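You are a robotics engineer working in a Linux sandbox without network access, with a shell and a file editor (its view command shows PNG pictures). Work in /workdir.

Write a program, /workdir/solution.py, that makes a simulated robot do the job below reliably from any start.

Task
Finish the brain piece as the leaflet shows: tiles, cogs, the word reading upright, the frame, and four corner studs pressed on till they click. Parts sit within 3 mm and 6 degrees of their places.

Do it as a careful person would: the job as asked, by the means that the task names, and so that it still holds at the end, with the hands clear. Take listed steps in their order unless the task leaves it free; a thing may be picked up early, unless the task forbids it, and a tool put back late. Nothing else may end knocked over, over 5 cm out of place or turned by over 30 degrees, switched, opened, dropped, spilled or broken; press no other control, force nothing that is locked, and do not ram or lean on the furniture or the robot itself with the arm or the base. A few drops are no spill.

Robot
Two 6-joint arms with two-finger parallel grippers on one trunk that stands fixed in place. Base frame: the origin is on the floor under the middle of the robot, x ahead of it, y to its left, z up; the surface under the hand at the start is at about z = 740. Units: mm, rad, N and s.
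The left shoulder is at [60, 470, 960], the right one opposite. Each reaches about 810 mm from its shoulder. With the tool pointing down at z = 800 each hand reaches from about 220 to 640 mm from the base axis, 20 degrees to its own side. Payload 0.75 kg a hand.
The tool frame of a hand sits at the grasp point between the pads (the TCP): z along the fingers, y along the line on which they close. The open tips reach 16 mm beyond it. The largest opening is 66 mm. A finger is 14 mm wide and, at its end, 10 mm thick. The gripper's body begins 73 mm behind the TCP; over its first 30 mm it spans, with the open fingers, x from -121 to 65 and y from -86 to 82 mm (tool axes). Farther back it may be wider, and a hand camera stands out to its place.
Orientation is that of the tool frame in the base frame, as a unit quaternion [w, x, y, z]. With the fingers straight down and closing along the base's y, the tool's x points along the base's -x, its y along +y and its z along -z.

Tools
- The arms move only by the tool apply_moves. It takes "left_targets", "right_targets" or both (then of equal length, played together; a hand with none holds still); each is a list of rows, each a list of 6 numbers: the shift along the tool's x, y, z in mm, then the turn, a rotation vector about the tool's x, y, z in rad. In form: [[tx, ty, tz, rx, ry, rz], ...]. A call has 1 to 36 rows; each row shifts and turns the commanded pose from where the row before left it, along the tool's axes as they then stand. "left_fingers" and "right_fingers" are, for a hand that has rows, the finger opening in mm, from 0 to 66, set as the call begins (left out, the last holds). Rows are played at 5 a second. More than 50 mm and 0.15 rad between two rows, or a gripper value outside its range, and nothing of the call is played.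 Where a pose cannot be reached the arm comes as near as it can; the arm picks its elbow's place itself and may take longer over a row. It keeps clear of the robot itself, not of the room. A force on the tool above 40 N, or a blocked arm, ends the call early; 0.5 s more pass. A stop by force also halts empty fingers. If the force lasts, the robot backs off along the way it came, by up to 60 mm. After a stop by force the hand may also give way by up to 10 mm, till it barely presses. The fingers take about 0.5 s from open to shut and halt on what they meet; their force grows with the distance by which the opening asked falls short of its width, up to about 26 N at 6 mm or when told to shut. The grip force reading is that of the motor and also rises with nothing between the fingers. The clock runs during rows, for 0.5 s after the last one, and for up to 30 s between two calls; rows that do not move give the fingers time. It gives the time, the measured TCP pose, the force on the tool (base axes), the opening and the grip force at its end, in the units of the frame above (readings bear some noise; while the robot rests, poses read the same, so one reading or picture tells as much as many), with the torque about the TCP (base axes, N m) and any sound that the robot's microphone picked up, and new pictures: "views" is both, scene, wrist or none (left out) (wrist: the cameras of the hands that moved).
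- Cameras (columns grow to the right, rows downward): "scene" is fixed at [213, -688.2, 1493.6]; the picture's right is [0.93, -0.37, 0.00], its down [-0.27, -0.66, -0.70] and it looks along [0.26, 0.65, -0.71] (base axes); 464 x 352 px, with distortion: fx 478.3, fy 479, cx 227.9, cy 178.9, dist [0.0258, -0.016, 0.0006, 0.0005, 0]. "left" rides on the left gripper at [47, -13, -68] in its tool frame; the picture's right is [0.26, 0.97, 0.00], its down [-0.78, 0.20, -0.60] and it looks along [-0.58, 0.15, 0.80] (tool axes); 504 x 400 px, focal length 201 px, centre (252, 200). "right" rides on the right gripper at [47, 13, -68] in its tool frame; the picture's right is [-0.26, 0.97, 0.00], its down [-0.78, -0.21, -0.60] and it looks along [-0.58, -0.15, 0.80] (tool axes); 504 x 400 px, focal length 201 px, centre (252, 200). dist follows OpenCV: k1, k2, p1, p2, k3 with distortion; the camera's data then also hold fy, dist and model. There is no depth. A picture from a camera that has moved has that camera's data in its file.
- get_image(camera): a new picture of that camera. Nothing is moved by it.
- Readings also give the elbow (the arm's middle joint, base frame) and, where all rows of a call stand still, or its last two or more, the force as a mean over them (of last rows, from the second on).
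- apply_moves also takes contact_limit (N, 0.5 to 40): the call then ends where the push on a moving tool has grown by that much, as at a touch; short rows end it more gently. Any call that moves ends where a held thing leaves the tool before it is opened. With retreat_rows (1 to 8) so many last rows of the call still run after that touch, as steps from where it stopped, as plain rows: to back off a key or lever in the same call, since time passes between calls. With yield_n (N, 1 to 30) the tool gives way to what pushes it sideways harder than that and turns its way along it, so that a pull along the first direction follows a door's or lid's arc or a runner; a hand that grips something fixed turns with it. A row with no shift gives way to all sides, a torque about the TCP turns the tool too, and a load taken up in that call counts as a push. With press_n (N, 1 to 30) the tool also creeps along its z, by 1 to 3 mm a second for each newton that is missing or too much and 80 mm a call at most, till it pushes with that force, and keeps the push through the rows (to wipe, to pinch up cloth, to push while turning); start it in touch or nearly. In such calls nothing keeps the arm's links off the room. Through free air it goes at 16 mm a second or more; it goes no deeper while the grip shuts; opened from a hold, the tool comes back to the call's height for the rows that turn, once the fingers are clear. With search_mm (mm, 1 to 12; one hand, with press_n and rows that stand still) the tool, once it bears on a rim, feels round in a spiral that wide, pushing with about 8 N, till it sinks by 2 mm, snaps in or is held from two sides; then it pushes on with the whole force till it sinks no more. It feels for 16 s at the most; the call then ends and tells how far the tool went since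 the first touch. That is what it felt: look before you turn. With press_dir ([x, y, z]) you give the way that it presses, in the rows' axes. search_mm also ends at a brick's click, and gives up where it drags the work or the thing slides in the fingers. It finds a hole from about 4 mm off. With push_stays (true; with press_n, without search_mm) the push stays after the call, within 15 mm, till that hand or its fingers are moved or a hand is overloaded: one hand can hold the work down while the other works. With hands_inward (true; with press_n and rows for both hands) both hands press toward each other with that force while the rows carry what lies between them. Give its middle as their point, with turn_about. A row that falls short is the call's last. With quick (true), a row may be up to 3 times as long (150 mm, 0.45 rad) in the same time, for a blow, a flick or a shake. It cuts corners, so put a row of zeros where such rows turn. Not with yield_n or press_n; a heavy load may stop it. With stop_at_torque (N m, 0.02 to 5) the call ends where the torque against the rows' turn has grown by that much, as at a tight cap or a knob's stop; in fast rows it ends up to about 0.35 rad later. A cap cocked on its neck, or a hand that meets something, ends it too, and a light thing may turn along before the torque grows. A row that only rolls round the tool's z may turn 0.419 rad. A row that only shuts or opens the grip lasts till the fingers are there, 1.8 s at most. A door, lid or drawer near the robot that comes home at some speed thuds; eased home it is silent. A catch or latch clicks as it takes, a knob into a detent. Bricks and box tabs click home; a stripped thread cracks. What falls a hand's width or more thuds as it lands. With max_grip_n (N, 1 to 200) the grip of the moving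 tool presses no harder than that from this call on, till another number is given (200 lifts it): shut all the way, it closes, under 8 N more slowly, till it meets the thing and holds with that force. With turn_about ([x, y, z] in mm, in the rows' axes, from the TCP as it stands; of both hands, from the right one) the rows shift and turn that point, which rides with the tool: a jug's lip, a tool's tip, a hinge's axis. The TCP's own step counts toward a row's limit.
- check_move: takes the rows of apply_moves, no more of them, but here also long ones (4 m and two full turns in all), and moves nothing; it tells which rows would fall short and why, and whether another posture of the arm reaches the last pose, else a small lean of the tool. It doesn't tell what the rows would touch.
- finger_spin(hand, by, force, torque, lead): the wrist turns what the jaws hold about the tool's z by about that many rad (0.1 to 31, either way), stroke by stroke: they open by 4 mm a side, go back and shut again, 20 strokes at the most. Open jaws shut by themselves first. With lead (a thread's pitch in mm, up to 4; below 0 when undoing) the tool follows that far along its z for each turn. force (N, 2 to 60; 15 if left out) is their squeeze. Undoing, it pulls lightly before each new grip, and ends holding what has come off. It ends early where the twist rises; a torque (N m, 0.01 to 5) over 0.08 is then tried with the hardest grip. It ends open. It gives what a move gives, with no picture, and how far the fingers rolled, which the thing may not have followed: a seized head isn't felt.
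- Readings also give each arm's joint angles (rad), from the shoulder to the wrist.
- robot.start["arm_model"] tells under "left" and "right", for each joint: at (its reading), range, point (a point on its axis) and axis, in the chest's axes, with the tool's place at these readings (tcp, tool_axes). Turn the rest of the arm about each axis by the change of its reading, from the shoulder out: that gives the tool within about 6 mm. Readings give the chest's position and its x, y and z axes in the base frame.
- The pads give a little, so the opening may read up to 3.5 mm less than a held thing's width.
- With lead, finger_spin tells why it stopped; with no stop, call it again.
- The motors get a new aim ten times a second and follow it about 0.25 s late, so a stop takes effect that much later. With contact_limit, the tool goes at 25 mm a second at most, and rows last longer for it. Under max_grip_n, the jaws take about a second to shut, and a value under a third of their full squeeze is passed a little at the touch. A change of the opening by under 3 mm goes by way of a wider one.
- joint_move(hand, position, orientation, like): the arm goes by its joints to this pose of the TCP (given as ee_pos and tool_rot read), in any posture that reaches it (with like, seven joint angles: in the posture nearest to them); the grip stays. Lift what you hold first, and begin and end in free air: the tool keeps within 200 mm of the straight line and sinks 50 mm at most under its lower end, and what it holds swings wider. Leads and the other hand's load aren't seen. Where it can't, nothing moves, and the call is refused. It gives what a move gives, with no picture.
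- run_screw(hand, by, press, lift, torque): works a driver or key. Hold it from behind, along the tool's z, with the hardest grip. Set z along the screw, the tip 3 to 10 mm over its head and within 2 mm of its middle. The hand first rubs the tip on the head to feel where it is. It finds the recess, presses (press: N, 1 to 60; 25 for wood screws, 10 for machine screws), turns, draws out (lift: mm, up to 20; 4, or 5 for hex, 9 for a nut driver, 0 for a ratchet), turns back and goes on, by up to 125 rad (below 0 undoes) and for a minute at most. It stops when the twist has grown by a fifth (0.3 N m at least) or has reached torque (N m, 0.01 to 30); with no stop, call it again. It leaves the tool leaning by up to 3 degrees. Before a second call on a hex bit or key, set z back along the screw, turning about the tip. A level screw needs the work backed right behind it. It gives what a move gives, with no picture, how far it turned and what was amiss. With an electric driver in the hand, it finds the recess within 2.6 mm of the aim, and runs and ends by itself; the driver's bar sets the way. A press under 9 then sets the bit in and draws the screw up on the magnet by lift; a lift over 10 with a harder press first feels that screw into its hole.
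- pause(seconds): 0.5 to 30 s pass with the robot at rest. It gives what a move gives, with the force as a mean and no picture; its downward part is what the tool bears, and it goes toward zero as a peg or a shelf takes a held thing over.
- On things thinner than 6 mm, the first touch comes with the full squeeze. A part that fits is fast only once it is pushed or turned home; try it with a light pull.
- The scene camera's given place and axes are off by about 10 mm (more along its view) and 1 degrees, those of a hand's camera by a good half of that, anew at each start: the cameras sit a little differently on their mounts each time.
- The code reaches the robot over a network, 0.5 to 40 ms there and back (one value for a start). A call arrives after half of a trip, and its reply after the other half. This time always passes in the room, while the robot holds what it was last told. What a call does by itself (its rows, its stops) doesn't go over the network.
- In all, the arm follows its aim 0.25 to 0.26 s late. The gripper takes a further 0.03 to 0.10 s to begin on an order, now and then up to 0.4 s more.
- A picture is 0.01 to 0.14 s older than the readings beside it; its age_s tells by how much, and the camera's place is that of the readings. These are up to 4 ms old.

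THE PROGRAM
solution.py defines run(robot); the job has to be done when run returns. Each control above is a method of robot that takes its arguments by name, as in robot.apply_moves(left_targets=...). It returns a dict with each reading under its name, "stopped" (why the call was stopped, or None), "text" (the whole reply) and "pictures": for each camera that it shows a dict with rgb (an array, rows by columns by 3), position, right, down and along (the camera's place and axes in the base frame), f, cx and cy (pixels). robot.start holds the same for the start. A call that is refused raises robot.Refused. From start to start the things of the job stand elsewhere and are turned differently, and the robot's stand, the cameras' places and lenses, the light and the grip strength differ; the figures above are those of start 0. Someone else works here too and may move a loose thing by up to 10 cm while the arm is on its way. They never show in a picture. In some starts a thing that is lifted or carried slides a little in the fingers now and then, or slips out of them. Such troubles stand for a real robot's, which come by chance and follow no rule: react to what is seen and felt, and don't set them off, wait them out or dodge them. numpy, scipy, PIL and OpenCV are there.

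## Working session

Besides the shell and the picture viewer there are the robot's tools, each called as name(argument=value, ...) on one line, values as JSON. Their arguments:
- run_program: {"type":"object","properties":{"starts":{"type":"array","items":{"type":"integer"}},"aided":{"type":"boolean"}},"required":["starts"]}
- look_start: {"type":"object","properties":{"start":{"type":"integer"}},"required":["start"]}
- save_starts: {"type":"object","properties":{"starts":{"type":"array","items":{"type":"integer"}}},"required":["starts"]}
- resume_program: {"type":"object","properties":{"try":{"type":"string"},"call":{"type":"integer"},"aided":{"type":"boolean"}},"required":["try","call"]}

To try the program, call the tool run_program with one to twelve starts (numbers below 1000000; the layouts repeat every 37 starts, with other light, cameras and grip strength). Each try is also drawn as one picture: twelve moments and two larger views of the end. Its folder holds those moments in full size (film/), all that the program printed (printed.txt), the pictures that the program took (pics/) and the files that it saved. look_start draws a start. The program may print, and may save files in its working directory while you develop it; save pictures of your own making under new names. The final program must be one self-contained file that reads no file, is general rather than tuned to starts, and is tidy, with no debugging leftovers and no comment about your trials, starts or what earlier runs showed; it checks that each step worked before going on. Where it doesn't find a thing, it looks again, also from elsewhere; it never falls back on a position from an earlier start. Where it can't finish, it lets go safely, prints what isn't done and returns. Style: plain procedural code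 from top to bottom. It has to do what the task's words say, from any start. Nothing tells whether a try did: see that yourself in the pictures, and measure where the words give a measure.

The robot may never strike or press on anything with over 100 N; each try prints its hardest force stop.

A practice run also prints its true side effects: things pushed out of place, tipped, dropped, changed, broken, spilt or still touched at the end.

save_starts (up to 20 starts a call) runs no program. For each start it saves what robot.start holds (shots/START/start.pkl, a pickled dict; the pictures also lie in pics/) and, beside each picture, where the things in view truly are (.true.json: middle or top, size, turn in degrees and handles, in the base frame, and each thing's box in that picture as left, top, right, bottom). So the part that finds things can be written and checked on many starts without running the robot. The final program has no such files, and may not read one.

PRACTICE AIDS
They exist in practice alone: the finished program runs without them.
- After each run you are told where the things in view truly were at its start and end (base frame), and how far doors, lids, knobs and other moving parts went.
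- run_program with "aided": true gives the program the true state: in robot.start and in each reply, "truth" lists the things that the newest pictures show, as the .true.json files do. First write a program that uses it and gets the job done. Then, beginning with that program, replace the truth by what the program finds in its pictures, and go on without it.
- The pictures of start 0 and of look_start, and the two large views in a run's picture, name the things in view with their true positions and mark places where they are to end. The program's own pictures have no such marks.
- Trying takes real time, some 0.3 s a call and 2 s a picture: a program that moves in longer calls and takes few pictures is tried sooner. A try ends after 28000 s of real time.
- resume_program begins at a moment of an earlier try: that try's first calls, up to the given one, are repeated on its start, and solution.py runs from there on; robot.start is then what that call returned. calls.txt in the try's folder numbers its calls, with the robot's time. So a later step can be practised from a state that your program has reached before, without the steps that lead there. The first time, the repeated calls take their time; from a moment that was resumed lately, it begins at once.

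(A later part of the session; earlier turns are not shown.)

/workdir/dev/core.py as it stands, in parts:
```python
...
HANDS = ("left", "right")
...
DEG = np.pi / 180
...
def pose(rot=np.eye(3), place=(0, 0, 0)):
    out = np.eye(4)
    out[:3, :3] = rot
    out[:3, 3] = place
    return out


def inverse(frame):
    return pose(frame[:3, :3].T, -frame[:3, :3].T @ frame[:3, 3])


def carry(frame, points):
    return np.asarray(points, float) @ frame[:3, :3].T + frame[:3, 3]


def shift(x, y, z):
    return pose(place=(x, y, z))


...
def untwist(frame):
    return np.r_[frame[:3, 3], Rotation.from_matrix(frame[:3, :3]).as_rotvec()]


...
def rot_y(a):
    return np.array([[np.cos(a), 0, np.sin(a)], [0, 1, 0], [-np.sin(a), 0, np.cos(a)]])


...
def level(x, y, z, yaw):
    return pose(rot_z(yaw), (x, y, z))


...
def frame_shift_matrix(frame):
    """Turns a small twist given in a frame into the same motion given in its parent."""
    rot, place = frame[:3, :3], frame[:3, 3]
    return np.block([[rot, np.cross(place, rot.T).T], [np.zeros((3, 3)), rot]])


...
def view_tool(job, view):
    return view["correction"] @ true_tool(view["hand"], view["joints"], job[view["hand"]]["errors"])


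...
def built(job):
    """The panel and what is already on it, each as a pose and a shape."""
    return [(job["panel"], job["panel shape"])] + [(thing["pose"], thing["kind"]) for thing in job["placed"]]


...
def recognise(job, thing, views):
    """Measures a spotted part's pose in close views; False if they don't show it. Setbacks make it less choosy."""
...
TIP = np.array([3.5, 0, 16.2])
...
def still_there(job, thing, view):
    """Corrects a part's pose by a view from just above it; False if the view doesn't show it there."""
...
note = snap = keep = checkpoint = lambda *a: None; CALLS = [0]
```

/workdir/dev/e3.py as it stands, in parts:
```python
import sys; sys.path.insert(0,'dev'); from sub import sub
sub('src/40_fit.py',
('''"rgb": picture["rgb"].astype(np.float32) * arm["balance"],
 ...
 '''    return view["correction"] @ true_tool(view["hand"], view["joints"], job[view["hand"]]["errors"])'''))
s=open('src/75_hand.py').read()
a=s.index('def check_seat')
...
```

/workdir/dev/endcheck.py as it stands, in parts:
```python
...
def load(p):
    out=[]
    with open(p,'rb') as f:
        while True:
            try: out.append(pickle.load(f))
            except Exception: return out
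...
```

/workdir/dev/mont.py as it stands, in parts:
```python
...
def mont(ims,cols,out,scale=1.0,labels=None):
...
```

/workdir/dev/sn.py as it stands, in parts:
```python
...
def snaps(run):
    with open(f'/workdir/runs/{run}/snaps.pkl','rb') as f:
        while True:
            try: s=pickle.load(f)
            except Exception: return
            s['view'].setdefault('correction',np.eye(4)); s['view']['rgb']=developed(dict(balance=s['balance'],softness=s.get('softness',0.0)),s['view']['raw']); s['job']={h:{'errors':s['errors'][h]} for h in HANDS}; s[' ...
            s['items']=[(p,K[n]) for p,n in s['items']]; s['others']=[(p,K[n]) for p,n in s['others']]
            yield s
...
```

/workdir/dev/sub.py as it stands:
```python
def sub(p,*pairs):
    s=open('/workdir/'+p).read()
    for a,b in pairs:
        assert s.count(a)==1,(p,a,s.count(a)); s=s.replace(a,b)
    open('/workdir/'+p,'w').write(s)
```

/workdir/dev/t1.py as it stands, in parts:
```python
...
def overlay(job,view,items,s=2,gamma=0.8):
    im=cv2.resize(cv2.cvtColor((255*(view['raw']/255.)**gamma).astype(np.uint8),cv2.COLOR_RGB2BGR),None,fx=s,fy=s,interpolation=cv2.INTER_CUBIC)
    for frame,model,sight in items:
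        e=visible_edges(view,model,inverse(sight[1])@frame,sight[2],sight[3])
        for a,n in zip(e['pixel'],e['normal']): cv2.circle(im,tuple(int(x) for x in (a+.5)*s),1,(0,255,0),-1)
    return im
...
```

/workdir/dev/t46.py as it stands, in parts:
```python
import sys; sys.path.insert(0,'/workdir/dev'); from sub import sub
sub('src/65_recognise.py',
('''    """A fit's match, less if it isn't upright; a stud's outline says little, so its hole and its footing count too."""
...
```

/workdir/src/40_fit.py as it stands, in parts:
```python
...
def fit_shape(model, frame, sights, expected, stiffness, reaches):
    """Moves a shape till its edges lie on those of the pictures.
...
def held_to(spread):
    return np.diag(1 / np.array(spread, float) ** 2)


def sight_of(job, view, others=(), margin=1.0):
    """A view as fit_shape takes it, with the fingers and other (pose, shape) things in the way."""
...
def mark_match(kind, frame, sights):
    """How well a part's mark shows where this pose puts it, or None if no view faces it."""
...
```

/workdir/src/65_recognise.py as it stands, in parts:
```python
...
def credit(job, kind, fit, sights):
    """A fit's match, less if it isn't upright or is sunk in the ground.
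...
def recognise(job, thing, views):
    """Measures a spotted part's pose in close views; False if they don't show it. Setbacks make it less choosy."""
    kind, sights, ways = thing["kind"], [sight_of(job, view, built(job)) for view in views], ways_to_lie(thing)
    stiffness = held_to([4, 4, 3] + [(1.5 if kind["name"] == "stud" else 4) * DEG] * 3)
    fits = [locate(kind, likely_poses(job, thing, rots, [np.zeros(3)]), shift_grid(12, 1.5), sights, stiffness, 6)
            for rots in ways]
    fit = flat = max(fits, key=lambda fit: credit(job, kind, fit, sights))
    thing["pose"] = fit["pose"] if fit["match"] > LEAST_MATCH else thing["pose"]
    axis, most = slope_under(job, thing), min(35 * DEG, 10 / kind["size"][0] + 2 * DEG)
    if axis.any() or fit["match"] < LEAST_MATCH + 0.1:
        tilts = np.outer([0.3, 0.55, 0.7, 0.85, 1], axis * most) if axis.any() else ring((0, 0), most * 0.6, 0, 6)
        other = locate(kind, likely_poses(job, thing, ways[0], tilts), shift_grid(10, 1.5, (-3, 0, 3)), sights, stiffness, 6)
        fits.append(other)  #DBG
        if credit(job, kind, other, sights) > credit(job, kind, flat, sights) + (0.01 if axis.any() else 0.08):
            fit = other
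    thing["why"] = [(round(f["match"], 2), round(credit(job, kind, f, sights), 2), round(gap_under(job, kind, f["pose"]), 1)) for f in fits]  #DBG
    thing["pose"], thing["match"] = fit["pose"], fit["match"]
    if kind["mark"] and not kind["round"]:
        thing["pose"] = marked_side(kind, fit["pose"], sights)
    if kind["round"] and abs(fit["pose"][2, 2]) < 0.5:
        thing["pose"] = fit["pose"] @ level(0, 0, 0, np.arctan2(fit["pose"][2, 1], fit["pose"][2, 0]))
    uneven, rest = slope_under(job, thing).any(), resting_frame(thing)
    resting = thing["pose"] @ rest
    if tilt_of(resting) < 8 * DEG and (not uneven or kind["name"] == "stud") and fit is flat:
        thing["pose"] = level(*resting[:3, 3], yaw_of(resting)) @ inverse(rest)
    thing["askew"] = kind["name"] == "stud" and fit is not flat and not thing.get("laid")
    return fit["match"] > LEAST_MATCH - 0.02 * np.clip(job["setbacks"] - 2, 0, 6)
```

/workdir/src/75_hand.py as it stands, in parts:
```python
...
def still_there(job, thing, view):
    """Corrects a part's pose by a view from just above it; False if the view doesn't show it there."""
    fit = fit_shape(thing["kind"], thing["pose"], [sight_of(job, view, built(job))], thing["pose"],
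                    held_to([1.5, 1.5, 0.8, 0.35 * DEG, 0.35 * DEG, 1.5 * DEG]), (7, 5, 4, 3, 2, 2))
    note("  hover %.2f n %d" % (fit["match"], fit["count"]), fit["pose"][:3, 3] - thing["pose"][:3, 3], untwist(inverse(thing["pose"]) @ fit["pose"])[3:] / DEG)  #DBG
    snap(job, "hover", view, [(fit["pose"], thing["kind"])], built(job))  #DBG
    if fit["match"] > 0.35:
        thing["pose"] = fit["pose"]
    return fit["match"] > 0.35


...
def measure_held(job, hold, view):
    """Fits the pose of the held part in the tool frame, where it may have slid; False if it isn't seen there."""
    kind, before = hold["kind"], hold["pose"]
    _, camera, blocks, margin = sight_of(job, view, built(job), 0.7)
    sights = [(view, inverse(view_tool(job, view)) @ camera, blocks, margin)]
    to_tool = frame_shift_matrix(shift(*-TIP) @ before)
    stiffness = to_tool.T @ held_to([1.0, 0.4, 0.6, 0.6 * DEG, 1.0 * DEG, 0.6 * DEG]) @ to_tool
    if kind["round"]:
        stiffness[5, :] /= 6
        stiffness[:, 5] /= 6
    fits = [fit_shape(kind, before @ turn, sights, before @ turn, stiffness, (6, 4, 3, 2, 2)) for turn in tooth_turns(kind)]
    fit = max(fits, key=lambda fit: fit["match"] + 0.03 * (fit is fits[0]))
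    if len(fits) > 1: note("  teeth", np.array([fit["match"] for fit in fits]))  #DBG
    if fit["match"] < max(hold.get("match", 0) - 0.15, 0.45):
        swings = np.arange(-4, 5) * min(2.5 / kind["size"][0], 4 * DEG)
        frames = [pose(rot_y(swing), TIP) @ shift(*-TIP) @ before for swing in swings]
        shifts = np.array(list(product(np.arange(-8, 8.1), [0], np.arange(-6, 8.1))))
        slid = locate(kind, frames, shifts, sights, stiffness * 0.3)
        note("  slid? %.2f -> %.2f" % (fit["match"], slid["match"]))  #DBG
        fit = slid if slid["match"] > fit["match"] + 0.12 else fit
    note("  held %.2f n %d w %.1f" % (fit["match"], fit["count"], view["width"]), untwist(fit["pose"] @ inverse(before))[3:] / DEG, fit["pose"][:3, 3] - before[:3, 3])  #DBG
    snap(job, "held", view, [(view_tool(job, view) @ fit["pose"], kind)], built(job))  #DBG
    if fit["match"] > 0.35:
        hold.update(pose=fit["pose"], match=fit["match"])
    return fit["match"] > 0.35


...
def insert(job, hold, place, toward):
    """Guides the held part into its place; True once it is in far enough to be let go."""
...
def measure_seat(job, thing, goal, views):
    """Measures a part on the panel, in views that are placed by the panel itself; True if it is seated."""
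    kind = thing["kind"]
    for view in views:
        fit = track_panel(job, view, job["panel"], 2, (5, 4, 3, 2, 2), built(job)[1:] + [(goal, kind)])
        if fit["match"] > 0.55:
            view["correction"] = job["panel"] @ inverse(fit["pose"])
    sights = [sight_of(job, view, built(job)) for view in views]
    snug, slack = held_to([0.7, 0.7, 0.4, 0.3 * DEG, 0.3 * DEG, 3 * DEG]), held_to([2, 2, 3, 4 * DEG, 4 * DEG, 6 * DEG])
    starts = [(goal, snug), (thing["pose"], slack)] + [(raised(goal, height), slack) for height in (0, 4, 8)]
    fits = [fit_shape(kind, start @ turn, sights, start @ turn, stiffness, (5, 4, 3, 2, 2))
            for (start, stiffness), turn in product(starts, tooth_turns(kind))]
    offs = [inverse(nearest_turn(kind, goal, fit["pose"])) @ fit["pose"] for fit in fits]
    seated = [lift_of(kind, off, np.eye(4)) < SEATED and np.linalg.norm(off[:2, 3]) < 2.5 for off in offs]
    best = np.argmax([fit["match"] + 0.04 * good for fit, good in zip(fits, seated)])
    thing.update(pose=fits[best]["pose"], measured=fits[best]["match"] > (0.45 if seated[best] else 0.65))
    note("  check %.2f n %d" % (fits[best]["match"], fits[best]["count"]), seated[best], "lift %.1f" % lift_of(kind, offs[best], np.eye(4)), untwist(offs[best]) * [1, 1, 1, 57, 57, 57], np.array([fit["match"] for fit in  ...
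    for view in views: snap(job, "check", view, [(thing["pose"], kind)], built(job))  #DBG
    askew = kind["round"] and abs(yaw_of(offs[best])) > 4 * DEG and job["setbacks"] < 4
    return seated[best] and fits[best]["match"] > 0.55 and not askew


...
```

View /workdir/dev/a.png

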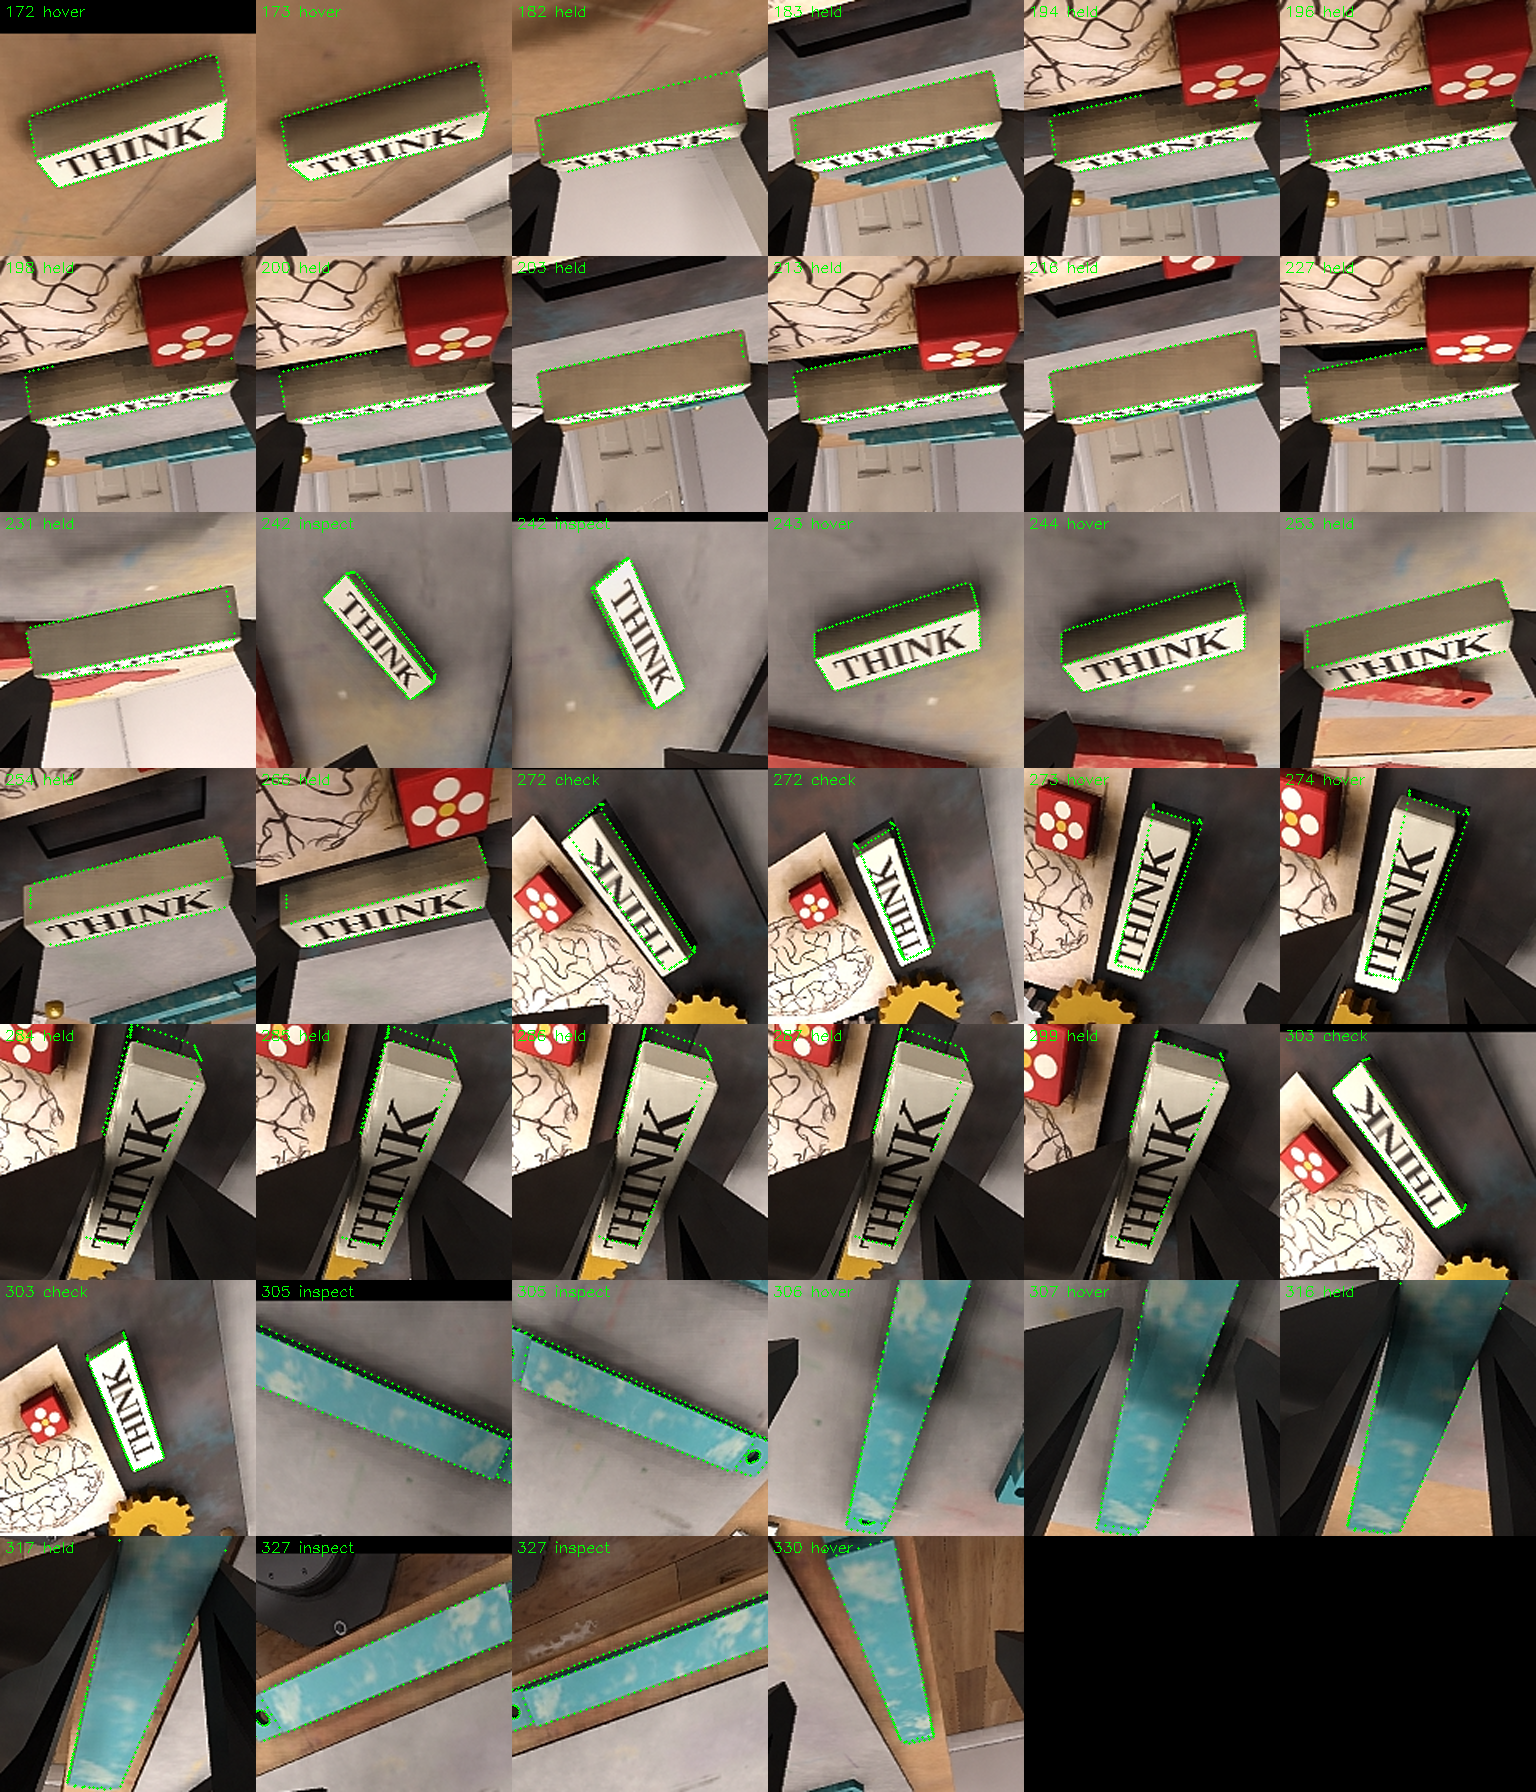

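```bash
cd /workdir && cp -r src dev/src_v6 && sed -n 135,140p src/75_hand.py && python3 - <<'E'
import sys; sys.path.insert(0,'dev')
from sub import sub
s=open('src/40_fit.py').read().rstrip('\n')+'''


def letters_match(kind, frame, sights):
    """How well the word's letters show in a pose; fair for other parts, and where no view faces the letters."""
    score = mark_match(kind, frame, sights) if kind["name"] == "word" else None
    return 0.5 if score is None else score


def by_letters(kind, fit, starts, sights, stiffness):
    """Mends a fit that has taken the word's strokes for its edges, from the start that shows the letters best."""
    score = letters_match(kind, fit["pose"], sights)
    if score >= 0.5:
        return fit
    start = max(starts, key=lambda frame: mark_match(kind, frame, sights) or 0)
    other = fit_shape(kind, start, sights, start, stiffness, (4, 3, 3, 2, 2))
    note("  LETTERS %.2f -> %.2f, match %.2f -> %.2f" % (score, mark_match(kind, other["pose"], sights) or 0, fit["match"], other["match"]), (inverse(fit["pose"]) @ other["pose"])[:3, 3])  #DBG
    return other if (mark_match(kind, other["pose"], sights) or 0) > max(score + 0.15, 0.4) else fit


def slid_poses(frame):
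    """Poses that a long part takes if it is slid along and a little across, either way round."""
    return (frame @ level(x, y, 0, turn)
            for x, y, turn in product(np.arange(-39, 40, 1.5), np.arange(-9, 10, 1.5), (0, np.pi)))


'''
open('src/40_fit.py','w').write(s)
sub('src/65_recognise.py',('''    fit = flat = max(fits, key=lambda fit: credit(job, kind, fit, sights))
''','''    fit = max(fits, key=lambda fit: credit(job, kind, fit, sights))
    fit = flat = by_letters(kind, fit, slid_poses(fit["pose"]), sights, stiffness)
'''))
sub('src/75_hand.py',('''    fit = fit_shape(thing["kind"], thing["pose"], [sight_of(job, view, built(job))], thing["pose"],
                    held_to([1.5, 1.5, 0.8, 0.35 * DEG, 0.35 * DEG, 1.5 * DEG]), (7, 5, 4, 3, 2, 2))
''','''    kind, sights = thing["kind"], [sight_of(job, view, built(job))]
    fit = fit_shape(kind, thing["pose"], sights, thing["pose"],
                    held_to([1.5, 1.5, 0.8, 0.35 * DEG, 0.35 * DEG, 1.5 * DEG]), (7, 5, 4, 3, 2, 2))
    there = fit["match"] > 0.35 and letters_match(kind, fit["pose"], sights) > 0.22 - 0.05 * job["setbacks"]
'''),('''    if fit["match"] > 0.35:
        thing["pose"] = fit["pose"]
    return fit["match"] > 0.35
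''','''    if there:
        thing["pose"] = fit["pose"]
    return there
'''),('''    note("  hover %.2f n %d" % (fit["match"], fit["count"]),''','''    note("  hover %.2f n %d l %.2f" % (fit["match"], fit["count"], letters_match(kind, fit["pose"], sights)),'''),
('''    if fit["match"] < max(hold.get("match", 0) - 0.15, 0.45):
        swings = np.arange(-4, 5) * min(2.5 / kind["size"][0], 4 * DEG)
        frames = [pose(rot_y(swing), TIP) @ shift(*-TIP) @ before for swing in swings]
        shifts = np.array(list(product(np.arange(-8, 8.1), [0], np.arange(-6, 8.1))))
''','''    swings = np.arange(-4, 5) * min(2.5 / kind["size"][0], 4 * DEG)
    frames = [pose(rot_y(swing), TIP) @ shift(*-TIP) @ before for swing in swings]
    shifts = np.array(list(product(np.arange(-8, 8.1), [0], np.arange(-6, 8.1))))
    if fit["match"] < max(hold.get("match", 0) - 0.15, 0.45):
'''),('''    note("  held %.2f n %d w %.1f" %''','''    fit = by_letters(kind, fit, (shift(*step) @ frame for step in shifts for frame in frames[2:7:2]), sights, stiffness * 0.3)
    note("  held %.2f n %d w %.1f" %'''),
('''    thing.update(pose=fits[best]["pose"], measured=fits[best]["match"] > (0.45 if seated[best] else 0.65))
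''','''    match = fits[best]["match"] * (letters_match(kind, fits[best]["pose"], sights) > 0.45)
    thing.update(pose=fits[best]["pose"], measured=match > (0.45 if seated[best] else 0.65))
'''),('''    return seated[best] and fits[best]["match"] > 0.55 and not askew''','''    return seated[best] and match > 0.55 and not askew'''),
('''    note("  check %.2f n %d" % (fits[best]["match"], fits[best]["count"]),''','''    note("  check %.2f n %d l %.2f" % (fits[best]["match"], fits[best]["count"], letters_match(kind, fits[best]["pose"], sights)),'''))
E
dev/build.sh; cat dev/show.py | head -30; grep -n "def snap" -A14 -r dev/*.py src/*.py | grep -v sn.py | head -40; cat dev/build.sh
```

```text
    if fit["match"] > 0.35:
        hold.update(pose=fit["pose"], match=fit["match"])
    return fit["match"] > 0.35


def let_go(job, hand, opening):
import sys; sys.path.insert(0,'/workdir/dev')
from core import *
from mont import mont
np.set_printoptions(suppress=True,linewidth=200,precision=2)
def overlay(job,view,items,centre=None,half=50,scale=3,others=(),cam=None):
    """items: (pose, model); crop round centre (world point)"""
    s=sight_of(job,view,others); cam=s[1]
    im=cv2.cvtColor(view['raw'],cv2.COLOR_RGB2BGR)
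    if centre is None: o=np.array([0,0]); crop=im
    else:
        c=project(view,carry(inverse(cam),centre)); o=np.round(c).astype(int)-half
        crop=cv2.warpAffine(im,np.float32([[1,0,-o[0]],[0,1,-o[1]]]),(2*half,2*half))
    crop=cv2.resize(crop,None,fx=scale,fy=scale,interpolation=cv2.INTER_CUBIC)
    for k,(f,m) in enumerate(items):
        e=visible_edges(view,m,inverse(cam)@f,s[2],s[3])
        for p in e['pixel']:
            q=(p-o+0.5)*scale-0.5
            cv2.circle(crop,(int(round(q[0])),int(round(q[1]))),1 if scale>1.5 else 0,[(0,255,0),(255,0,255),(255,255,0)][k%3],-1)
    return crop
--
dev/wrap.py:19:def snap(job, tag, view, items, others=()):
dev/wrap.py-20-    name = lambda m: m.get('name', 'panel')
dev/wrap.py-21-    with open('snaps.pkl', 'ab') as f:
dev/wrap.py-22-        pickle.dump(dict(call=CALLS[0], tag=tag, view={k: v for k, v in view.items() if k != 'rgb'}, items=[(p, name(m)) for p, m in items], others=[(p, name(m)) for p, m in others],
dev/wrap.py-23-                         errors={h: job[h]['errors'] for h in HANDS}, balance=job[view['hand']]['balance'], softness=job[view['hand']]['softness'], panel=job['panel']), f)
dev/wrap.py-24-def checkpoint(job, number):
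dev/wrap.py-25-    pickle.dump({k: v for k, v in job.items() if k not in ('robot', 'reply')}, open('job%d.pkl' % number, 'wb'))
dev/wrap.py-26-def keep(name, obj):
dev/wrap.py-27-    pickle.dump(obj, open(name, 'wb'))
#!/bin/bash
# usage: build.sh [extra files...]  -> solution.py with debug wrapper ; build.sh final -> clean file
cd /workdir; cat src/*.py | grep -v '#DBG' > dev/final.py; (cat src/*.py; echo 'note = snap = keep = checkpoint = lambda *a: None; CALLS = [0]') > dev/core.py
if [ "$1" = final ]; then cp dev/final.py solution.py; else cat src/*.py dev/wrap.py "$@" > solution.py; fi
python3 -m py_compile solution.py dev/core.py
```

```bash
cd /workdir && cat > dev/wl.py <<'E'
import sys,pickle,glob,time; sys.path.insert(0,'/workdir/dev')
from sn import *
import core
core.note=lambda *a: print('     ',*a)
ims=[];lab=[]
for d in sorted(glob.glob('runs/02[678]_start*')):
    run=d[5:]; prev=None
    for s in snaps(run):
        f,k=s['items'][0]
        if k.get('name')!='word': continue
        job,view=s['job'],s['view']
        if s['tag']=='held':
            _,camera,blocks,margin=sight_of(job,view,s['others'],0.7); T=view_tool(job,view)
            sights=[(view,inverse(T)@camera,blocks,margin)]; before=inverse(T)@f
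            if letters_match(k,before,sights)>=0.5: continue
            print(run,s['call'],'held')
            to_tool = frame_shift_matrix(shift(*-TIP) @ before)
            stiffness = to_tool.T @ held_to([1.0, 0.4, 0.6, 0.6 * DEG, 1.0 * DEG, 0.6 * DEG]) @ to_tool
            swings = np.arange(-4, 5) * min(2.5 / k["size"][0], 4 * DEG)
            frames = [pose(rot_y(swing), TIP) @ shift(*-TIP) @ before for swing in swings]
            shifts = np.array(list(product(np.arange(-8, 8.1), [0], np.arange(-6, 8.1))))
            fit=fit_shape(k,before,sights,before,stiffness,(2,2)); t=time.time()
            o=by_letters(k,fit,(shift(*step) @ frame for step in shifts for frame in frames[2:7:2]),sights,stiffness*0.3)
            print('      taken',o is not fit,'%.1fs'%(time.time()-t))
            ims.append(overlay(job,view,[(f,k),(T@o['pose'],k)][:1+(o is not fit)],carry(f,[0,0,8]),80,1.6,s['others'])); lab.append(f"{run[9:]} {s['call']}")
mont(ims[:42],6,'/workdir/dev/a.png',1,lab); print(len(ims))
E
python3 dev/wl.py 2>&1 | paste - - - | cut -c1-170
```

```text
026_start52 190 held	        LETTERS 0.35 -> 0.35, match 0.89 -> 0.90 [ 0.06 -0.   -0.03]	      taken False 4.1s
026_start52 191 held	        LETTERS 0.36 -> 0.37, match 0.82 -> 0.83 [-0.26  0.04  0.14]	      taken False 3.3s
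026_start58 185 held	        LETTERS 0.01 -> 0.22, match 0.72 -> 0.34 [ -0.55  -0.12 -11.29]	      taken False 3.9s
027_start90 214 held	        LETTERS 0.15 -> 0.00, match 0.46 -> 0.87 [0.18 1.43 4.43]	      taken False 3.9s
027_start96 218 held	        LETTERS 0.46 -> 0.45, match 0.85 -> 0.85 [-0.02 -0.04 -0.08]	      taken False 3.3s
027_start98 246 held	        LETTERS 0.26 -> 0.60, match 0.68 -> 0.79 [-0.57  1.68  1.3 ]	      taken True 4.5s
027_start98 247 held	        LETTERS 0.41 -> 0.61, match 0.71 -> 0.85 [-0.36  0.71  0.72]	      taken True 4.0s
027_start98 270 held	        LETTERS 0.42 -> 0.39, match 0.76 -> 0.77 [-0.09  0.01 -0.12]	      taken False 3.5s
027_start98 271 held	        LETTERS 0.49 -> 0.47, match 0.79 -> 0.88 [-0.33  0.07 -0.38]	      taken False 4.5s
028_start114 182 held	        LETTERS 0.38 -> 0.71, match 0.76 -> 0.87 [-0.47  1.6   0.46]	      taken True 4.0s
028_start114 183 held	        LETTERS 0.30 -> 0.59, match 0.86 -> 0.81 [-0.39  1.29  0.38]	      taken True 3.9s
028_start114 254 held	        LETTERS 0.03 -> 0.66, match 0.75 -> 0.91 [-0.86  4.7   2.92]	      taken True 3.5s
028_start114 266 held	        LETTERS 0.18 -> 0.54, match 0.83 -> 0.92 [-0.21  4.07  2.37]	      taken True 3.7s
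028_start114 284 held	        LETTERS 0.16 -> 0.62, match 0.70 -> 0.87 [-0.73 -0.83  8.49]	      taken True 5.1s
028_start114 285 held	        LETTERS 0.09 -> 0.65, match 0.68 -> 0.92 [-0.17 -0.41  9.81]	      taken True 3.8s
028_start114 286 held	        LETTERS 0.10 -> 0.54, match 0.68 -> 0.81 [-0.51 -0.46  8.92]	      taken True 4.3s
028_start114 287 held	        LETTERS 0.11 -> 0.64, match 0.65 -> 0.91 [-0.12 -0.46  9.9 ]	      taken True 4.8s
028_start114 299 held	        LETTERS 0.09 -> 0.50, match 0.78 -> 0.83 [-0.66 -0.64  8.66]	      taken True 4.8s
028_start117 207 held	        LETTERS 0.19 -> 0.58, match 0.79 -> 0.82 [-0.45  1.83  0.74]	      taken True 4.5s
028_start117 208 held	        LETTERS 0.40 -> 0.67, match 0.77 -> 0.92 [-0.36  1.14  0.48]	      taken True 4.6s
028_start120 255 held	      taken False 0.0s	028_start121 194 held
        LETTERS 0.41 -> 0.43, match 0.90 -> 0.81 [0.96 0.17 0.76]	      taken False 4.2s	028_start124 299 held
        LETTERS 0.17 -> 0.18, match 0.54 -> 0.56 [-1.4  -0.07  1.36]	      taken False 4.7s	028_start124 300 held
        LETTERS 0.11 -> 0.21, match 0.62 -> 0.60 [ 9.24  0.12 -2.55]	      taken False 4.9s	028_start124 313 held
        LETTERS 0.02 -> 0.24, match 0.57 -> 0.51 [ 2.01  0.19 -7.74]	      taken False 5.0s	028_start124 328 held
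        LETTERS 0.08 -> 0.20, match 0.55 -> 0.58 [-2.88 -0.18 -1.86]	      taken False 5.1s	028_start124 329 held
        LETTERS 0.02 -> 0.17, match 0.58 -> 0.59 [-3.15  0.41  3.39]	      taken False 4.2s	028_start124 330 held
        LETTERS 0.05 -> 0.17, match 0.54 -> 0.61 [-3.23  0.06 -0.55]	      taken False 3.7s	028_start124 342 held
        LETTERS -0.00 -> 0.20, match 0.54 -> 0.46 [-4.11 -0.26  2.63]	      taken False 4.2s	028_start124 358 held
        LETTERS 0.09 -> 0.07, match 0.66 -> 0.60 [ 0.31  0.22 -2.19]	      taken False 4.7s	028_start124 359 held
        LETTERS 0.16 -> 0.17, match 0.58 -> 0.66 [-7.36 -0.42  3.99]	      taken False 4.6s	028_start124 387 held
        LETTERS 0.08 -> 0.18, match 0.62 -> 0.52 [3.75 0.01 0.75]	      taken False 4.6s	028_start124 388 held
        LETTERS 0.10 -> 0.08, match 0.60 -> 0.60 [-6.03 -0.05 -1.74]	      taken False 4.5s	028_start124 389 held
        LETTERS 0.03 -> 0.19, match 0.62 -> 0.59 [-2.83  0.15  1.1 ]	      taken False 3.9s	028_start124 390 held
        LETTERS 0.04 -> 0.21, match 0.65 -> 0.49 [-7.21 -0.13 -9.27]	      taken False 3.8s	028_start124 401 held
        LETTERS -0.01 -> 0.21, match 0.55 -> 0.37 [ 5.1   0.15 -0.52]	      taken False 4.0s	028_start124 404 held
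        LETTERS 0.03 -> 0.21, match 0.57 -> 0.41 [ 4.37  0.11 -0.79]	      taken False 4.2s	028_start124 420 held
        LETTERS 0.05 -> 0.36, match 0.62 -> 0.57 [  6.7   -0.06 -10.29]	      taken False 4.7s	028_start124 421 held
        LETTERS -0.01 -> 0.35, match 0.61 -> 0.60 [  6.49   0.05 -11.01]	      taken False 4.7s	028_start124 433 held
        LETTERS -0.04 -> 0.36, match 0.63 -> 0.62 [  6.18   0.16 -10.56]	      taken False 4.7s	028_start92 188 held
        LETTERS 0.31 -> 0.58, match 0.94 -> 0.86 [-0.47  0.98  1.08]	      taken True 4.7s	41
```

View /workdir/dev/a.png

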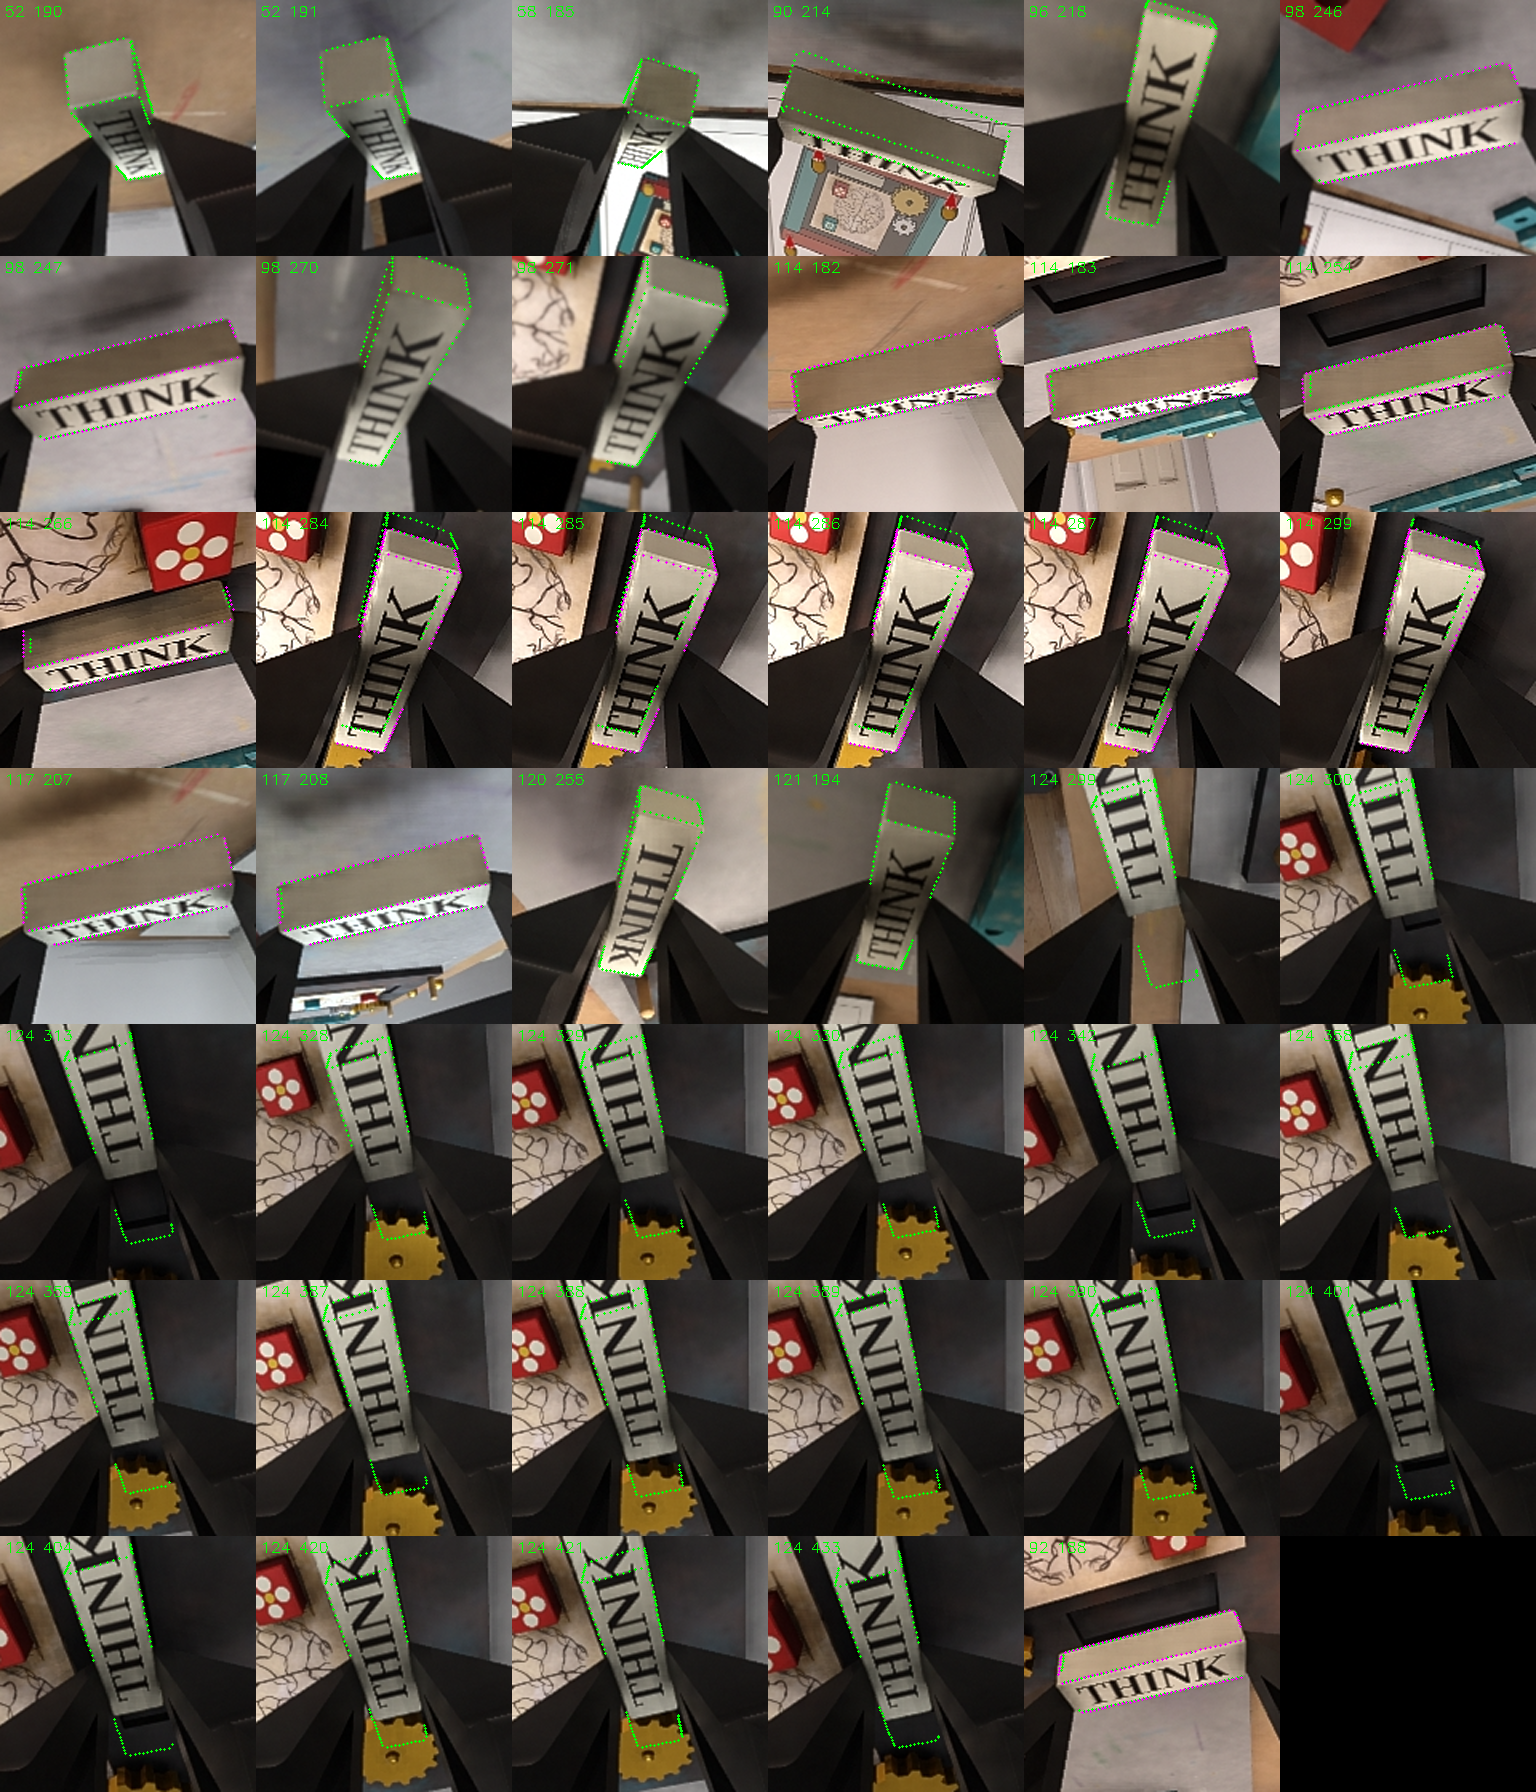

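```bash
cd /workdir && python3 - <<'E'
import sys; sys.path.insert(0,'dev')
from sub import sub
sub('src/40_fit.py',('''    return other if (mark_match(kind, other["pose"], sights) or 0) > max(score + 0.15, 0.4) else fit
''','''    clearer = (mark_match(kind, other["pose"], sights) or 0) > max(score + 0.15, 0.4)
    return other if clearer or other["match"] > fit["match"] + 0.25 else fit
'''))
E
dev/build.sh; cat > dev/wr.py <<'E'
import sys,pickle,glob,time; sys.path.insert(0,'/workdir/dev')
from sn import *
import core
rng=np.random.default_rng(int(sys.argv[1]))
for d in sorted(glob.glob('runs/02[78]_start*'))[int(sys.argv[1])::2]:
    run=d[5:]
    try: job=pickle.load(open(d+'/job4.pkl','rb'))
    except Exception: continue
    S=[s for s in snaps(run) if s['items'][0][1].get('name')=='word']
    I=[s for s in S if s['tag']=='inspect'][:2]; H=[s for s in S if s['tag']=='hover'][:2]
    for h in HANDS: job[h]['errors']=I[0]['errors'][h]
    f,k=I[0]['items'][0]; job['setbacks']=0; out=[]
    for dx,dy in [(0,0),(rng.uniform(18,38)*rng.choice([-1,1]),rng.uniform(-2,2)),(rng.uniform(-40,40),rng.uniform(-18,18))]:
        thing={'kind':k,'pose':f@shift(dx,dy,0)}; t=time.time()
        ok=recognise(job,thing,[s['view'] for s in I]); off=inverse(f)@thing['pose']
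        out.append('(%.0f,%.0f) %s %.1f %.0f %.0fs'%(dx,dy,ok,np.linalg.norm(off[:3,3]),np.linalg.norm(untwist(off)[3:])/DEG,time.time()-t))
    st=[]
    for dx,dy in [(0,0),(5,0),(-9,0),(14,0),(-22,0),(30,0),(0,4),(0,-5),(0,12),(8,-14)]:
        r=[]
        thing={'kind':k,'pose':H[0]['items'][0][0]@shift(dx,dy,0)}
        ok=all(still_there(job,thing,s['view']) for s in H)
        st.append('%.1f'%np.linalg.norm((inverse(H[1]['items'][0][0])@thing['pose'])[:3,3]) if ok else '-')
    print(run[4:],out,' '.join(st),flush=True)
E
(python3 dev/wr.py 0 > /tmp/a0 2>&1 & python3 dev/wr.py 1 > /tmp/a1 2>&1; wait); cat /tmp/a0 /tmp/a1
```

```text
start101 ['(0,0) True 0.0 0 0s', '(31,-2) True 1.2 0 14s', '(-39,11) True 2.2 8 15s'] 0.3 - - - - - 0.2 - 12.7 -
start74 ['(0,0) True 0.0 0 0s', '(-36,0) True 0.0 0 16s', '(18,2) True 0.0 0 16s'] 0.1 5.7 - - - - - - 13.4 -
start79 ['(0,0) True 0.0 0 0s', '(-37,-2) True 0.0 0 16s', '(29,-17) True 0.0 0 16s'] 0.1 - - - - - - - 13.2 -
start90 ['(0,0) True 0.0 0 1s', '(33,-1) True 0.0 0 18s', '(29,1) True 0.0 0 16s'] 0.2 - - - - - 0.3 - - -
start93 ['(0,0) True 0.0 0 0s', '(-24,-2) True 4.1 15 15s', '(-30,6) True 2.8 10 14s'] 0.0 - - - - - 0.0 - - -
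start97 ['(0,0) True 0.0 0 0s', '(-31,0) True 0.0 0 15s', '(-9,18) True 0.0 0 15s'] 0.2 - - - - - - 2.1 13.1 -
start113 ['(0,0) True 0.0 0 0s', '(-38,1) True 0.1 0 17s', '(15,-4) True 0.0 0 20s'] 0.1 - - - - - 0.0 - 12.5 -
start115 ['(0,0) True 0.3 0 0s', '(21,1) True 0.3 0 19s', '(2,-7) True 0.1 0 0s'] 0.1 4.4 - - - - - - 13.4 -
start118 ['(0,0) True 0.0 0 0s', '(28,2) True 0.0 0 19s', '(-11,3) True 0.0 0 1s'] 0.7 0.6 - - - - - - 12.9 -
start120 ['(0,0) True 0.1 0 24s', '(24,0) False 22.2 180 25s', '(-13,-4) True 0.4 1 22s'] 0.1 0.0 6.6 - 22.9 - 0.1 0.1 2.1 5.2
start123 ['(0,0) True 0.0 0 0s', '(-36,0) True 0.2 0 21s', '(-33,12) True 0.2 0 14s'] 0.0 - - - - - - - 13.0 -
start92 ['(0,0) True 0.0 0 0s', '(-34,-1) True 0.0 0 12s', '(30,-16) True 0.1 0 12s'] 0.2 - - - - - 0.1 - - -
start108 ['(0,0) True 0.0 0 0s', '(28,-1) True 0.0 0 16s', '(36,-7) True 0.0 0 18s'] 0.0 - - - - - 0.0 - 13.0 -
start75 ['(0,0) True 0.0 0 0s', '(26,1) True 0.0 0 16s', '(-7,2) True 0.0 0 0s'] 0.0 - - - - - - - - -
start85 ['(0,0) True 0.1 0 0s', '(19,0) True 0.0 0 15s', '(-14,10) True 0.0 0 17s'] 0.0 - - - - - - - 12.9 -
start92 ['(0,0) True 0.0 0 0s', '(24,-0) True 0.0 0 16s', '(-29,-3) True 0.0 0 17s'] 0.2 5.7 - - - - 0.0 - - -
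start96 ['(0,0) True 0.0 0 0s', '(22,1) True 0.0 0 17s', '(-18,-1) True 0.0 0 15s'] 0.0 - - - - - 0.0 - 12.8 -
start98 ['(0,0) True 0.0 0 0s', '(-38,2) True 0.0 0 13s', '(18,1) True 0.0 0 16s'] - - - - - - - - - -
start114 ['(0,0) True 0.0 0 0s', '(24,2) True 0.0 0 14s', '(1,-14) True 0.0 0 0s'] 0.2 - - - - - 0.0 - 13.4 -
start117 ['(0,0) True 0.0 0 0s', '(-30,1) True 0.0 0 14s', '(9,15) True 0.0 0 20s'] 0.1 - - - - - 0.1 - - -
start119 ['(0,0) True 0.0 0 0s', '(19,-0) True 0.0 0 19s', '(-35,5) True 0.0 0 18s'] 0.1 - - - - - 0.0 - 12.6 -
start121 ['(0,0) True 0.0 0 1s', '(35,0) True 0.0 0 23s', '(-19,12) True 0.0 0 23s'] 0.1 - - - - - - - - 14.9
start124 ['(0,0) True 0.1 0 1s', '(28,1) True 0.1 0 24s', '(-28,12) True 0.1 0 22s'] - - - - - 29.3 - - - -
start93 ['(0,0) True 3.4 10 0s', '(32,1) True 2.6 8 13s', '(-25,11) True 2.2 10 12s'] 0.2 - - - - - 0.2 0.1 - -
```

```bash
cd /workdir && cat > dev/wr2.py <<'E'
import sys,pickle,glob,time; sys.path.insert(0,'/workdir/dev')
from sn import *
import core
core.note=lambda *a: print('     ',*a)
ims=[];lab=[]
for run,dx,dy in [('027_start98',0,0),('028_start93',0,0),('028_start120',0,0),('028_start120',-22,0),('027_start74',0,12),('027_start74',5,0),('028_start121',8,-14)]:
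    d='runs/'+run; print(run,dx,dy)
    job=pickle.load(open(d+'/job4.pkl','rb'))
    S=[s for s in snaps(run) if s['items'][0][1].get('name')=='word']
    I=[s for s in S if s['tag']=='inspect'][:2]; H=[s for s in S if s['tag']=='hover'][:2]
    for h in HANDS: job[h]['errors']=I[0]['errors'][h]
    f,k=I[0]['items'][0]; job['setbacks']=0
    for s in I:
        print('   inspect letters',letters_match(k,f,[sight_of(job,s['view'])]))
        ims.append(overlay(job,s['view'],[(f,k)],carry(f,[0,0,8]),70,1.8)); lab.append(run[9:]+' insp')
    thing={'kind':k,'pose':H[0]['items'][0][0]@shift(dx,dy,0)}
    for s in H:
        ok=still_there(job,thing,s['view'])
        ims.append(overlay(job,s['view'],[(thing['pose'],k)],carry(thing['pose'],[0,0,8]),70,1.8)); lab.append(f'hover {dx} {dy} {ok}')
mont(ims,4,'/workdir/dev/a.png',1,lab)
E
python3 dev/wr2.py | cut -c1-150
```

```text
027_start98 0 0
   inspect letters 0.77822423
   inspect letters 0.82580817
        hover 0.02 n 155 l -0.01 [0.01 0.34 0.1 ] [0.01 0.01 0.21]
        hover 0.05 n 174 l -0.01 [0.  0.4 0.1] [ 0.01 -0.    0.17]
028_start93 0 0
   inspect letters 0.5227557
   inspect letters 0.7596555
        hover 0.92 n 155 l 0.58 [-0.11  0.04  0.9 ] [-0.46 -0.09 -0.01]
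        hover 0.96 n 155 l 0.67 [-0.19  0.13 -0.84] [-0.33 -0.11  0.11]
028_start120 0 0
   inspect letters 0.5
   inspect letters 0.35776702
        hover 0.93 n 174 l 0.50 [0.01 0.01 0.06] [ 0.29  0.05 -0.01]
        hover 0.89 n 174 l 0.50 [ 0.07 -0.05 -0.05] [ 0.57 -0.22  0.28]
028_start120 -22 0
   inspect letters 0.5
   inspect letters 0.35776702
        hover 0.47 n 155 l 0.50 [0.07 0.45 0.39] [ 0.27 -0.07  0.18]
        hover 0.48 n 155 l 0.50 [ 0.27  0.31 -0.86] [ 0.67  0.02 -0.14]
027_start74 0 12
   inspect letters 0.8398249
   inspect letters 0.86549646
        hover 0.45 n 174 l 0.32 [ 1.07  0.58 -0.23] [ 0.24 -0.02 -0.42]
        hover 0.50 n 157 l 0.33 [-0.02  0.64 -0.41] [0.09 0.05 0.47]
027_start74 5 0
   inspect letters 0.8398249
   inspect letters 0.86549646
        hover 0.69 n 174 l 0.28 [ 0.06  0.84 -0.89] [ 0.7  -0.1   0.07]
        hover 0.64 n 174 l 0.24 [ 0.42 -0.7   0.03] [ 0.37 -0.1   0.01]
028_start121 8 -14
   inspect letters 0.8761486
   inspect letters 0.8571805
        hover 0.40 n 174 l 0.29 [ 0.78 -0.85 -0.09] [-0.36 -0.   -0.29]
        hover 0.36 n 165 l 0.29 [ 0.66 -0.15 -0.36] [-0.24 -0.08  0.17]
```

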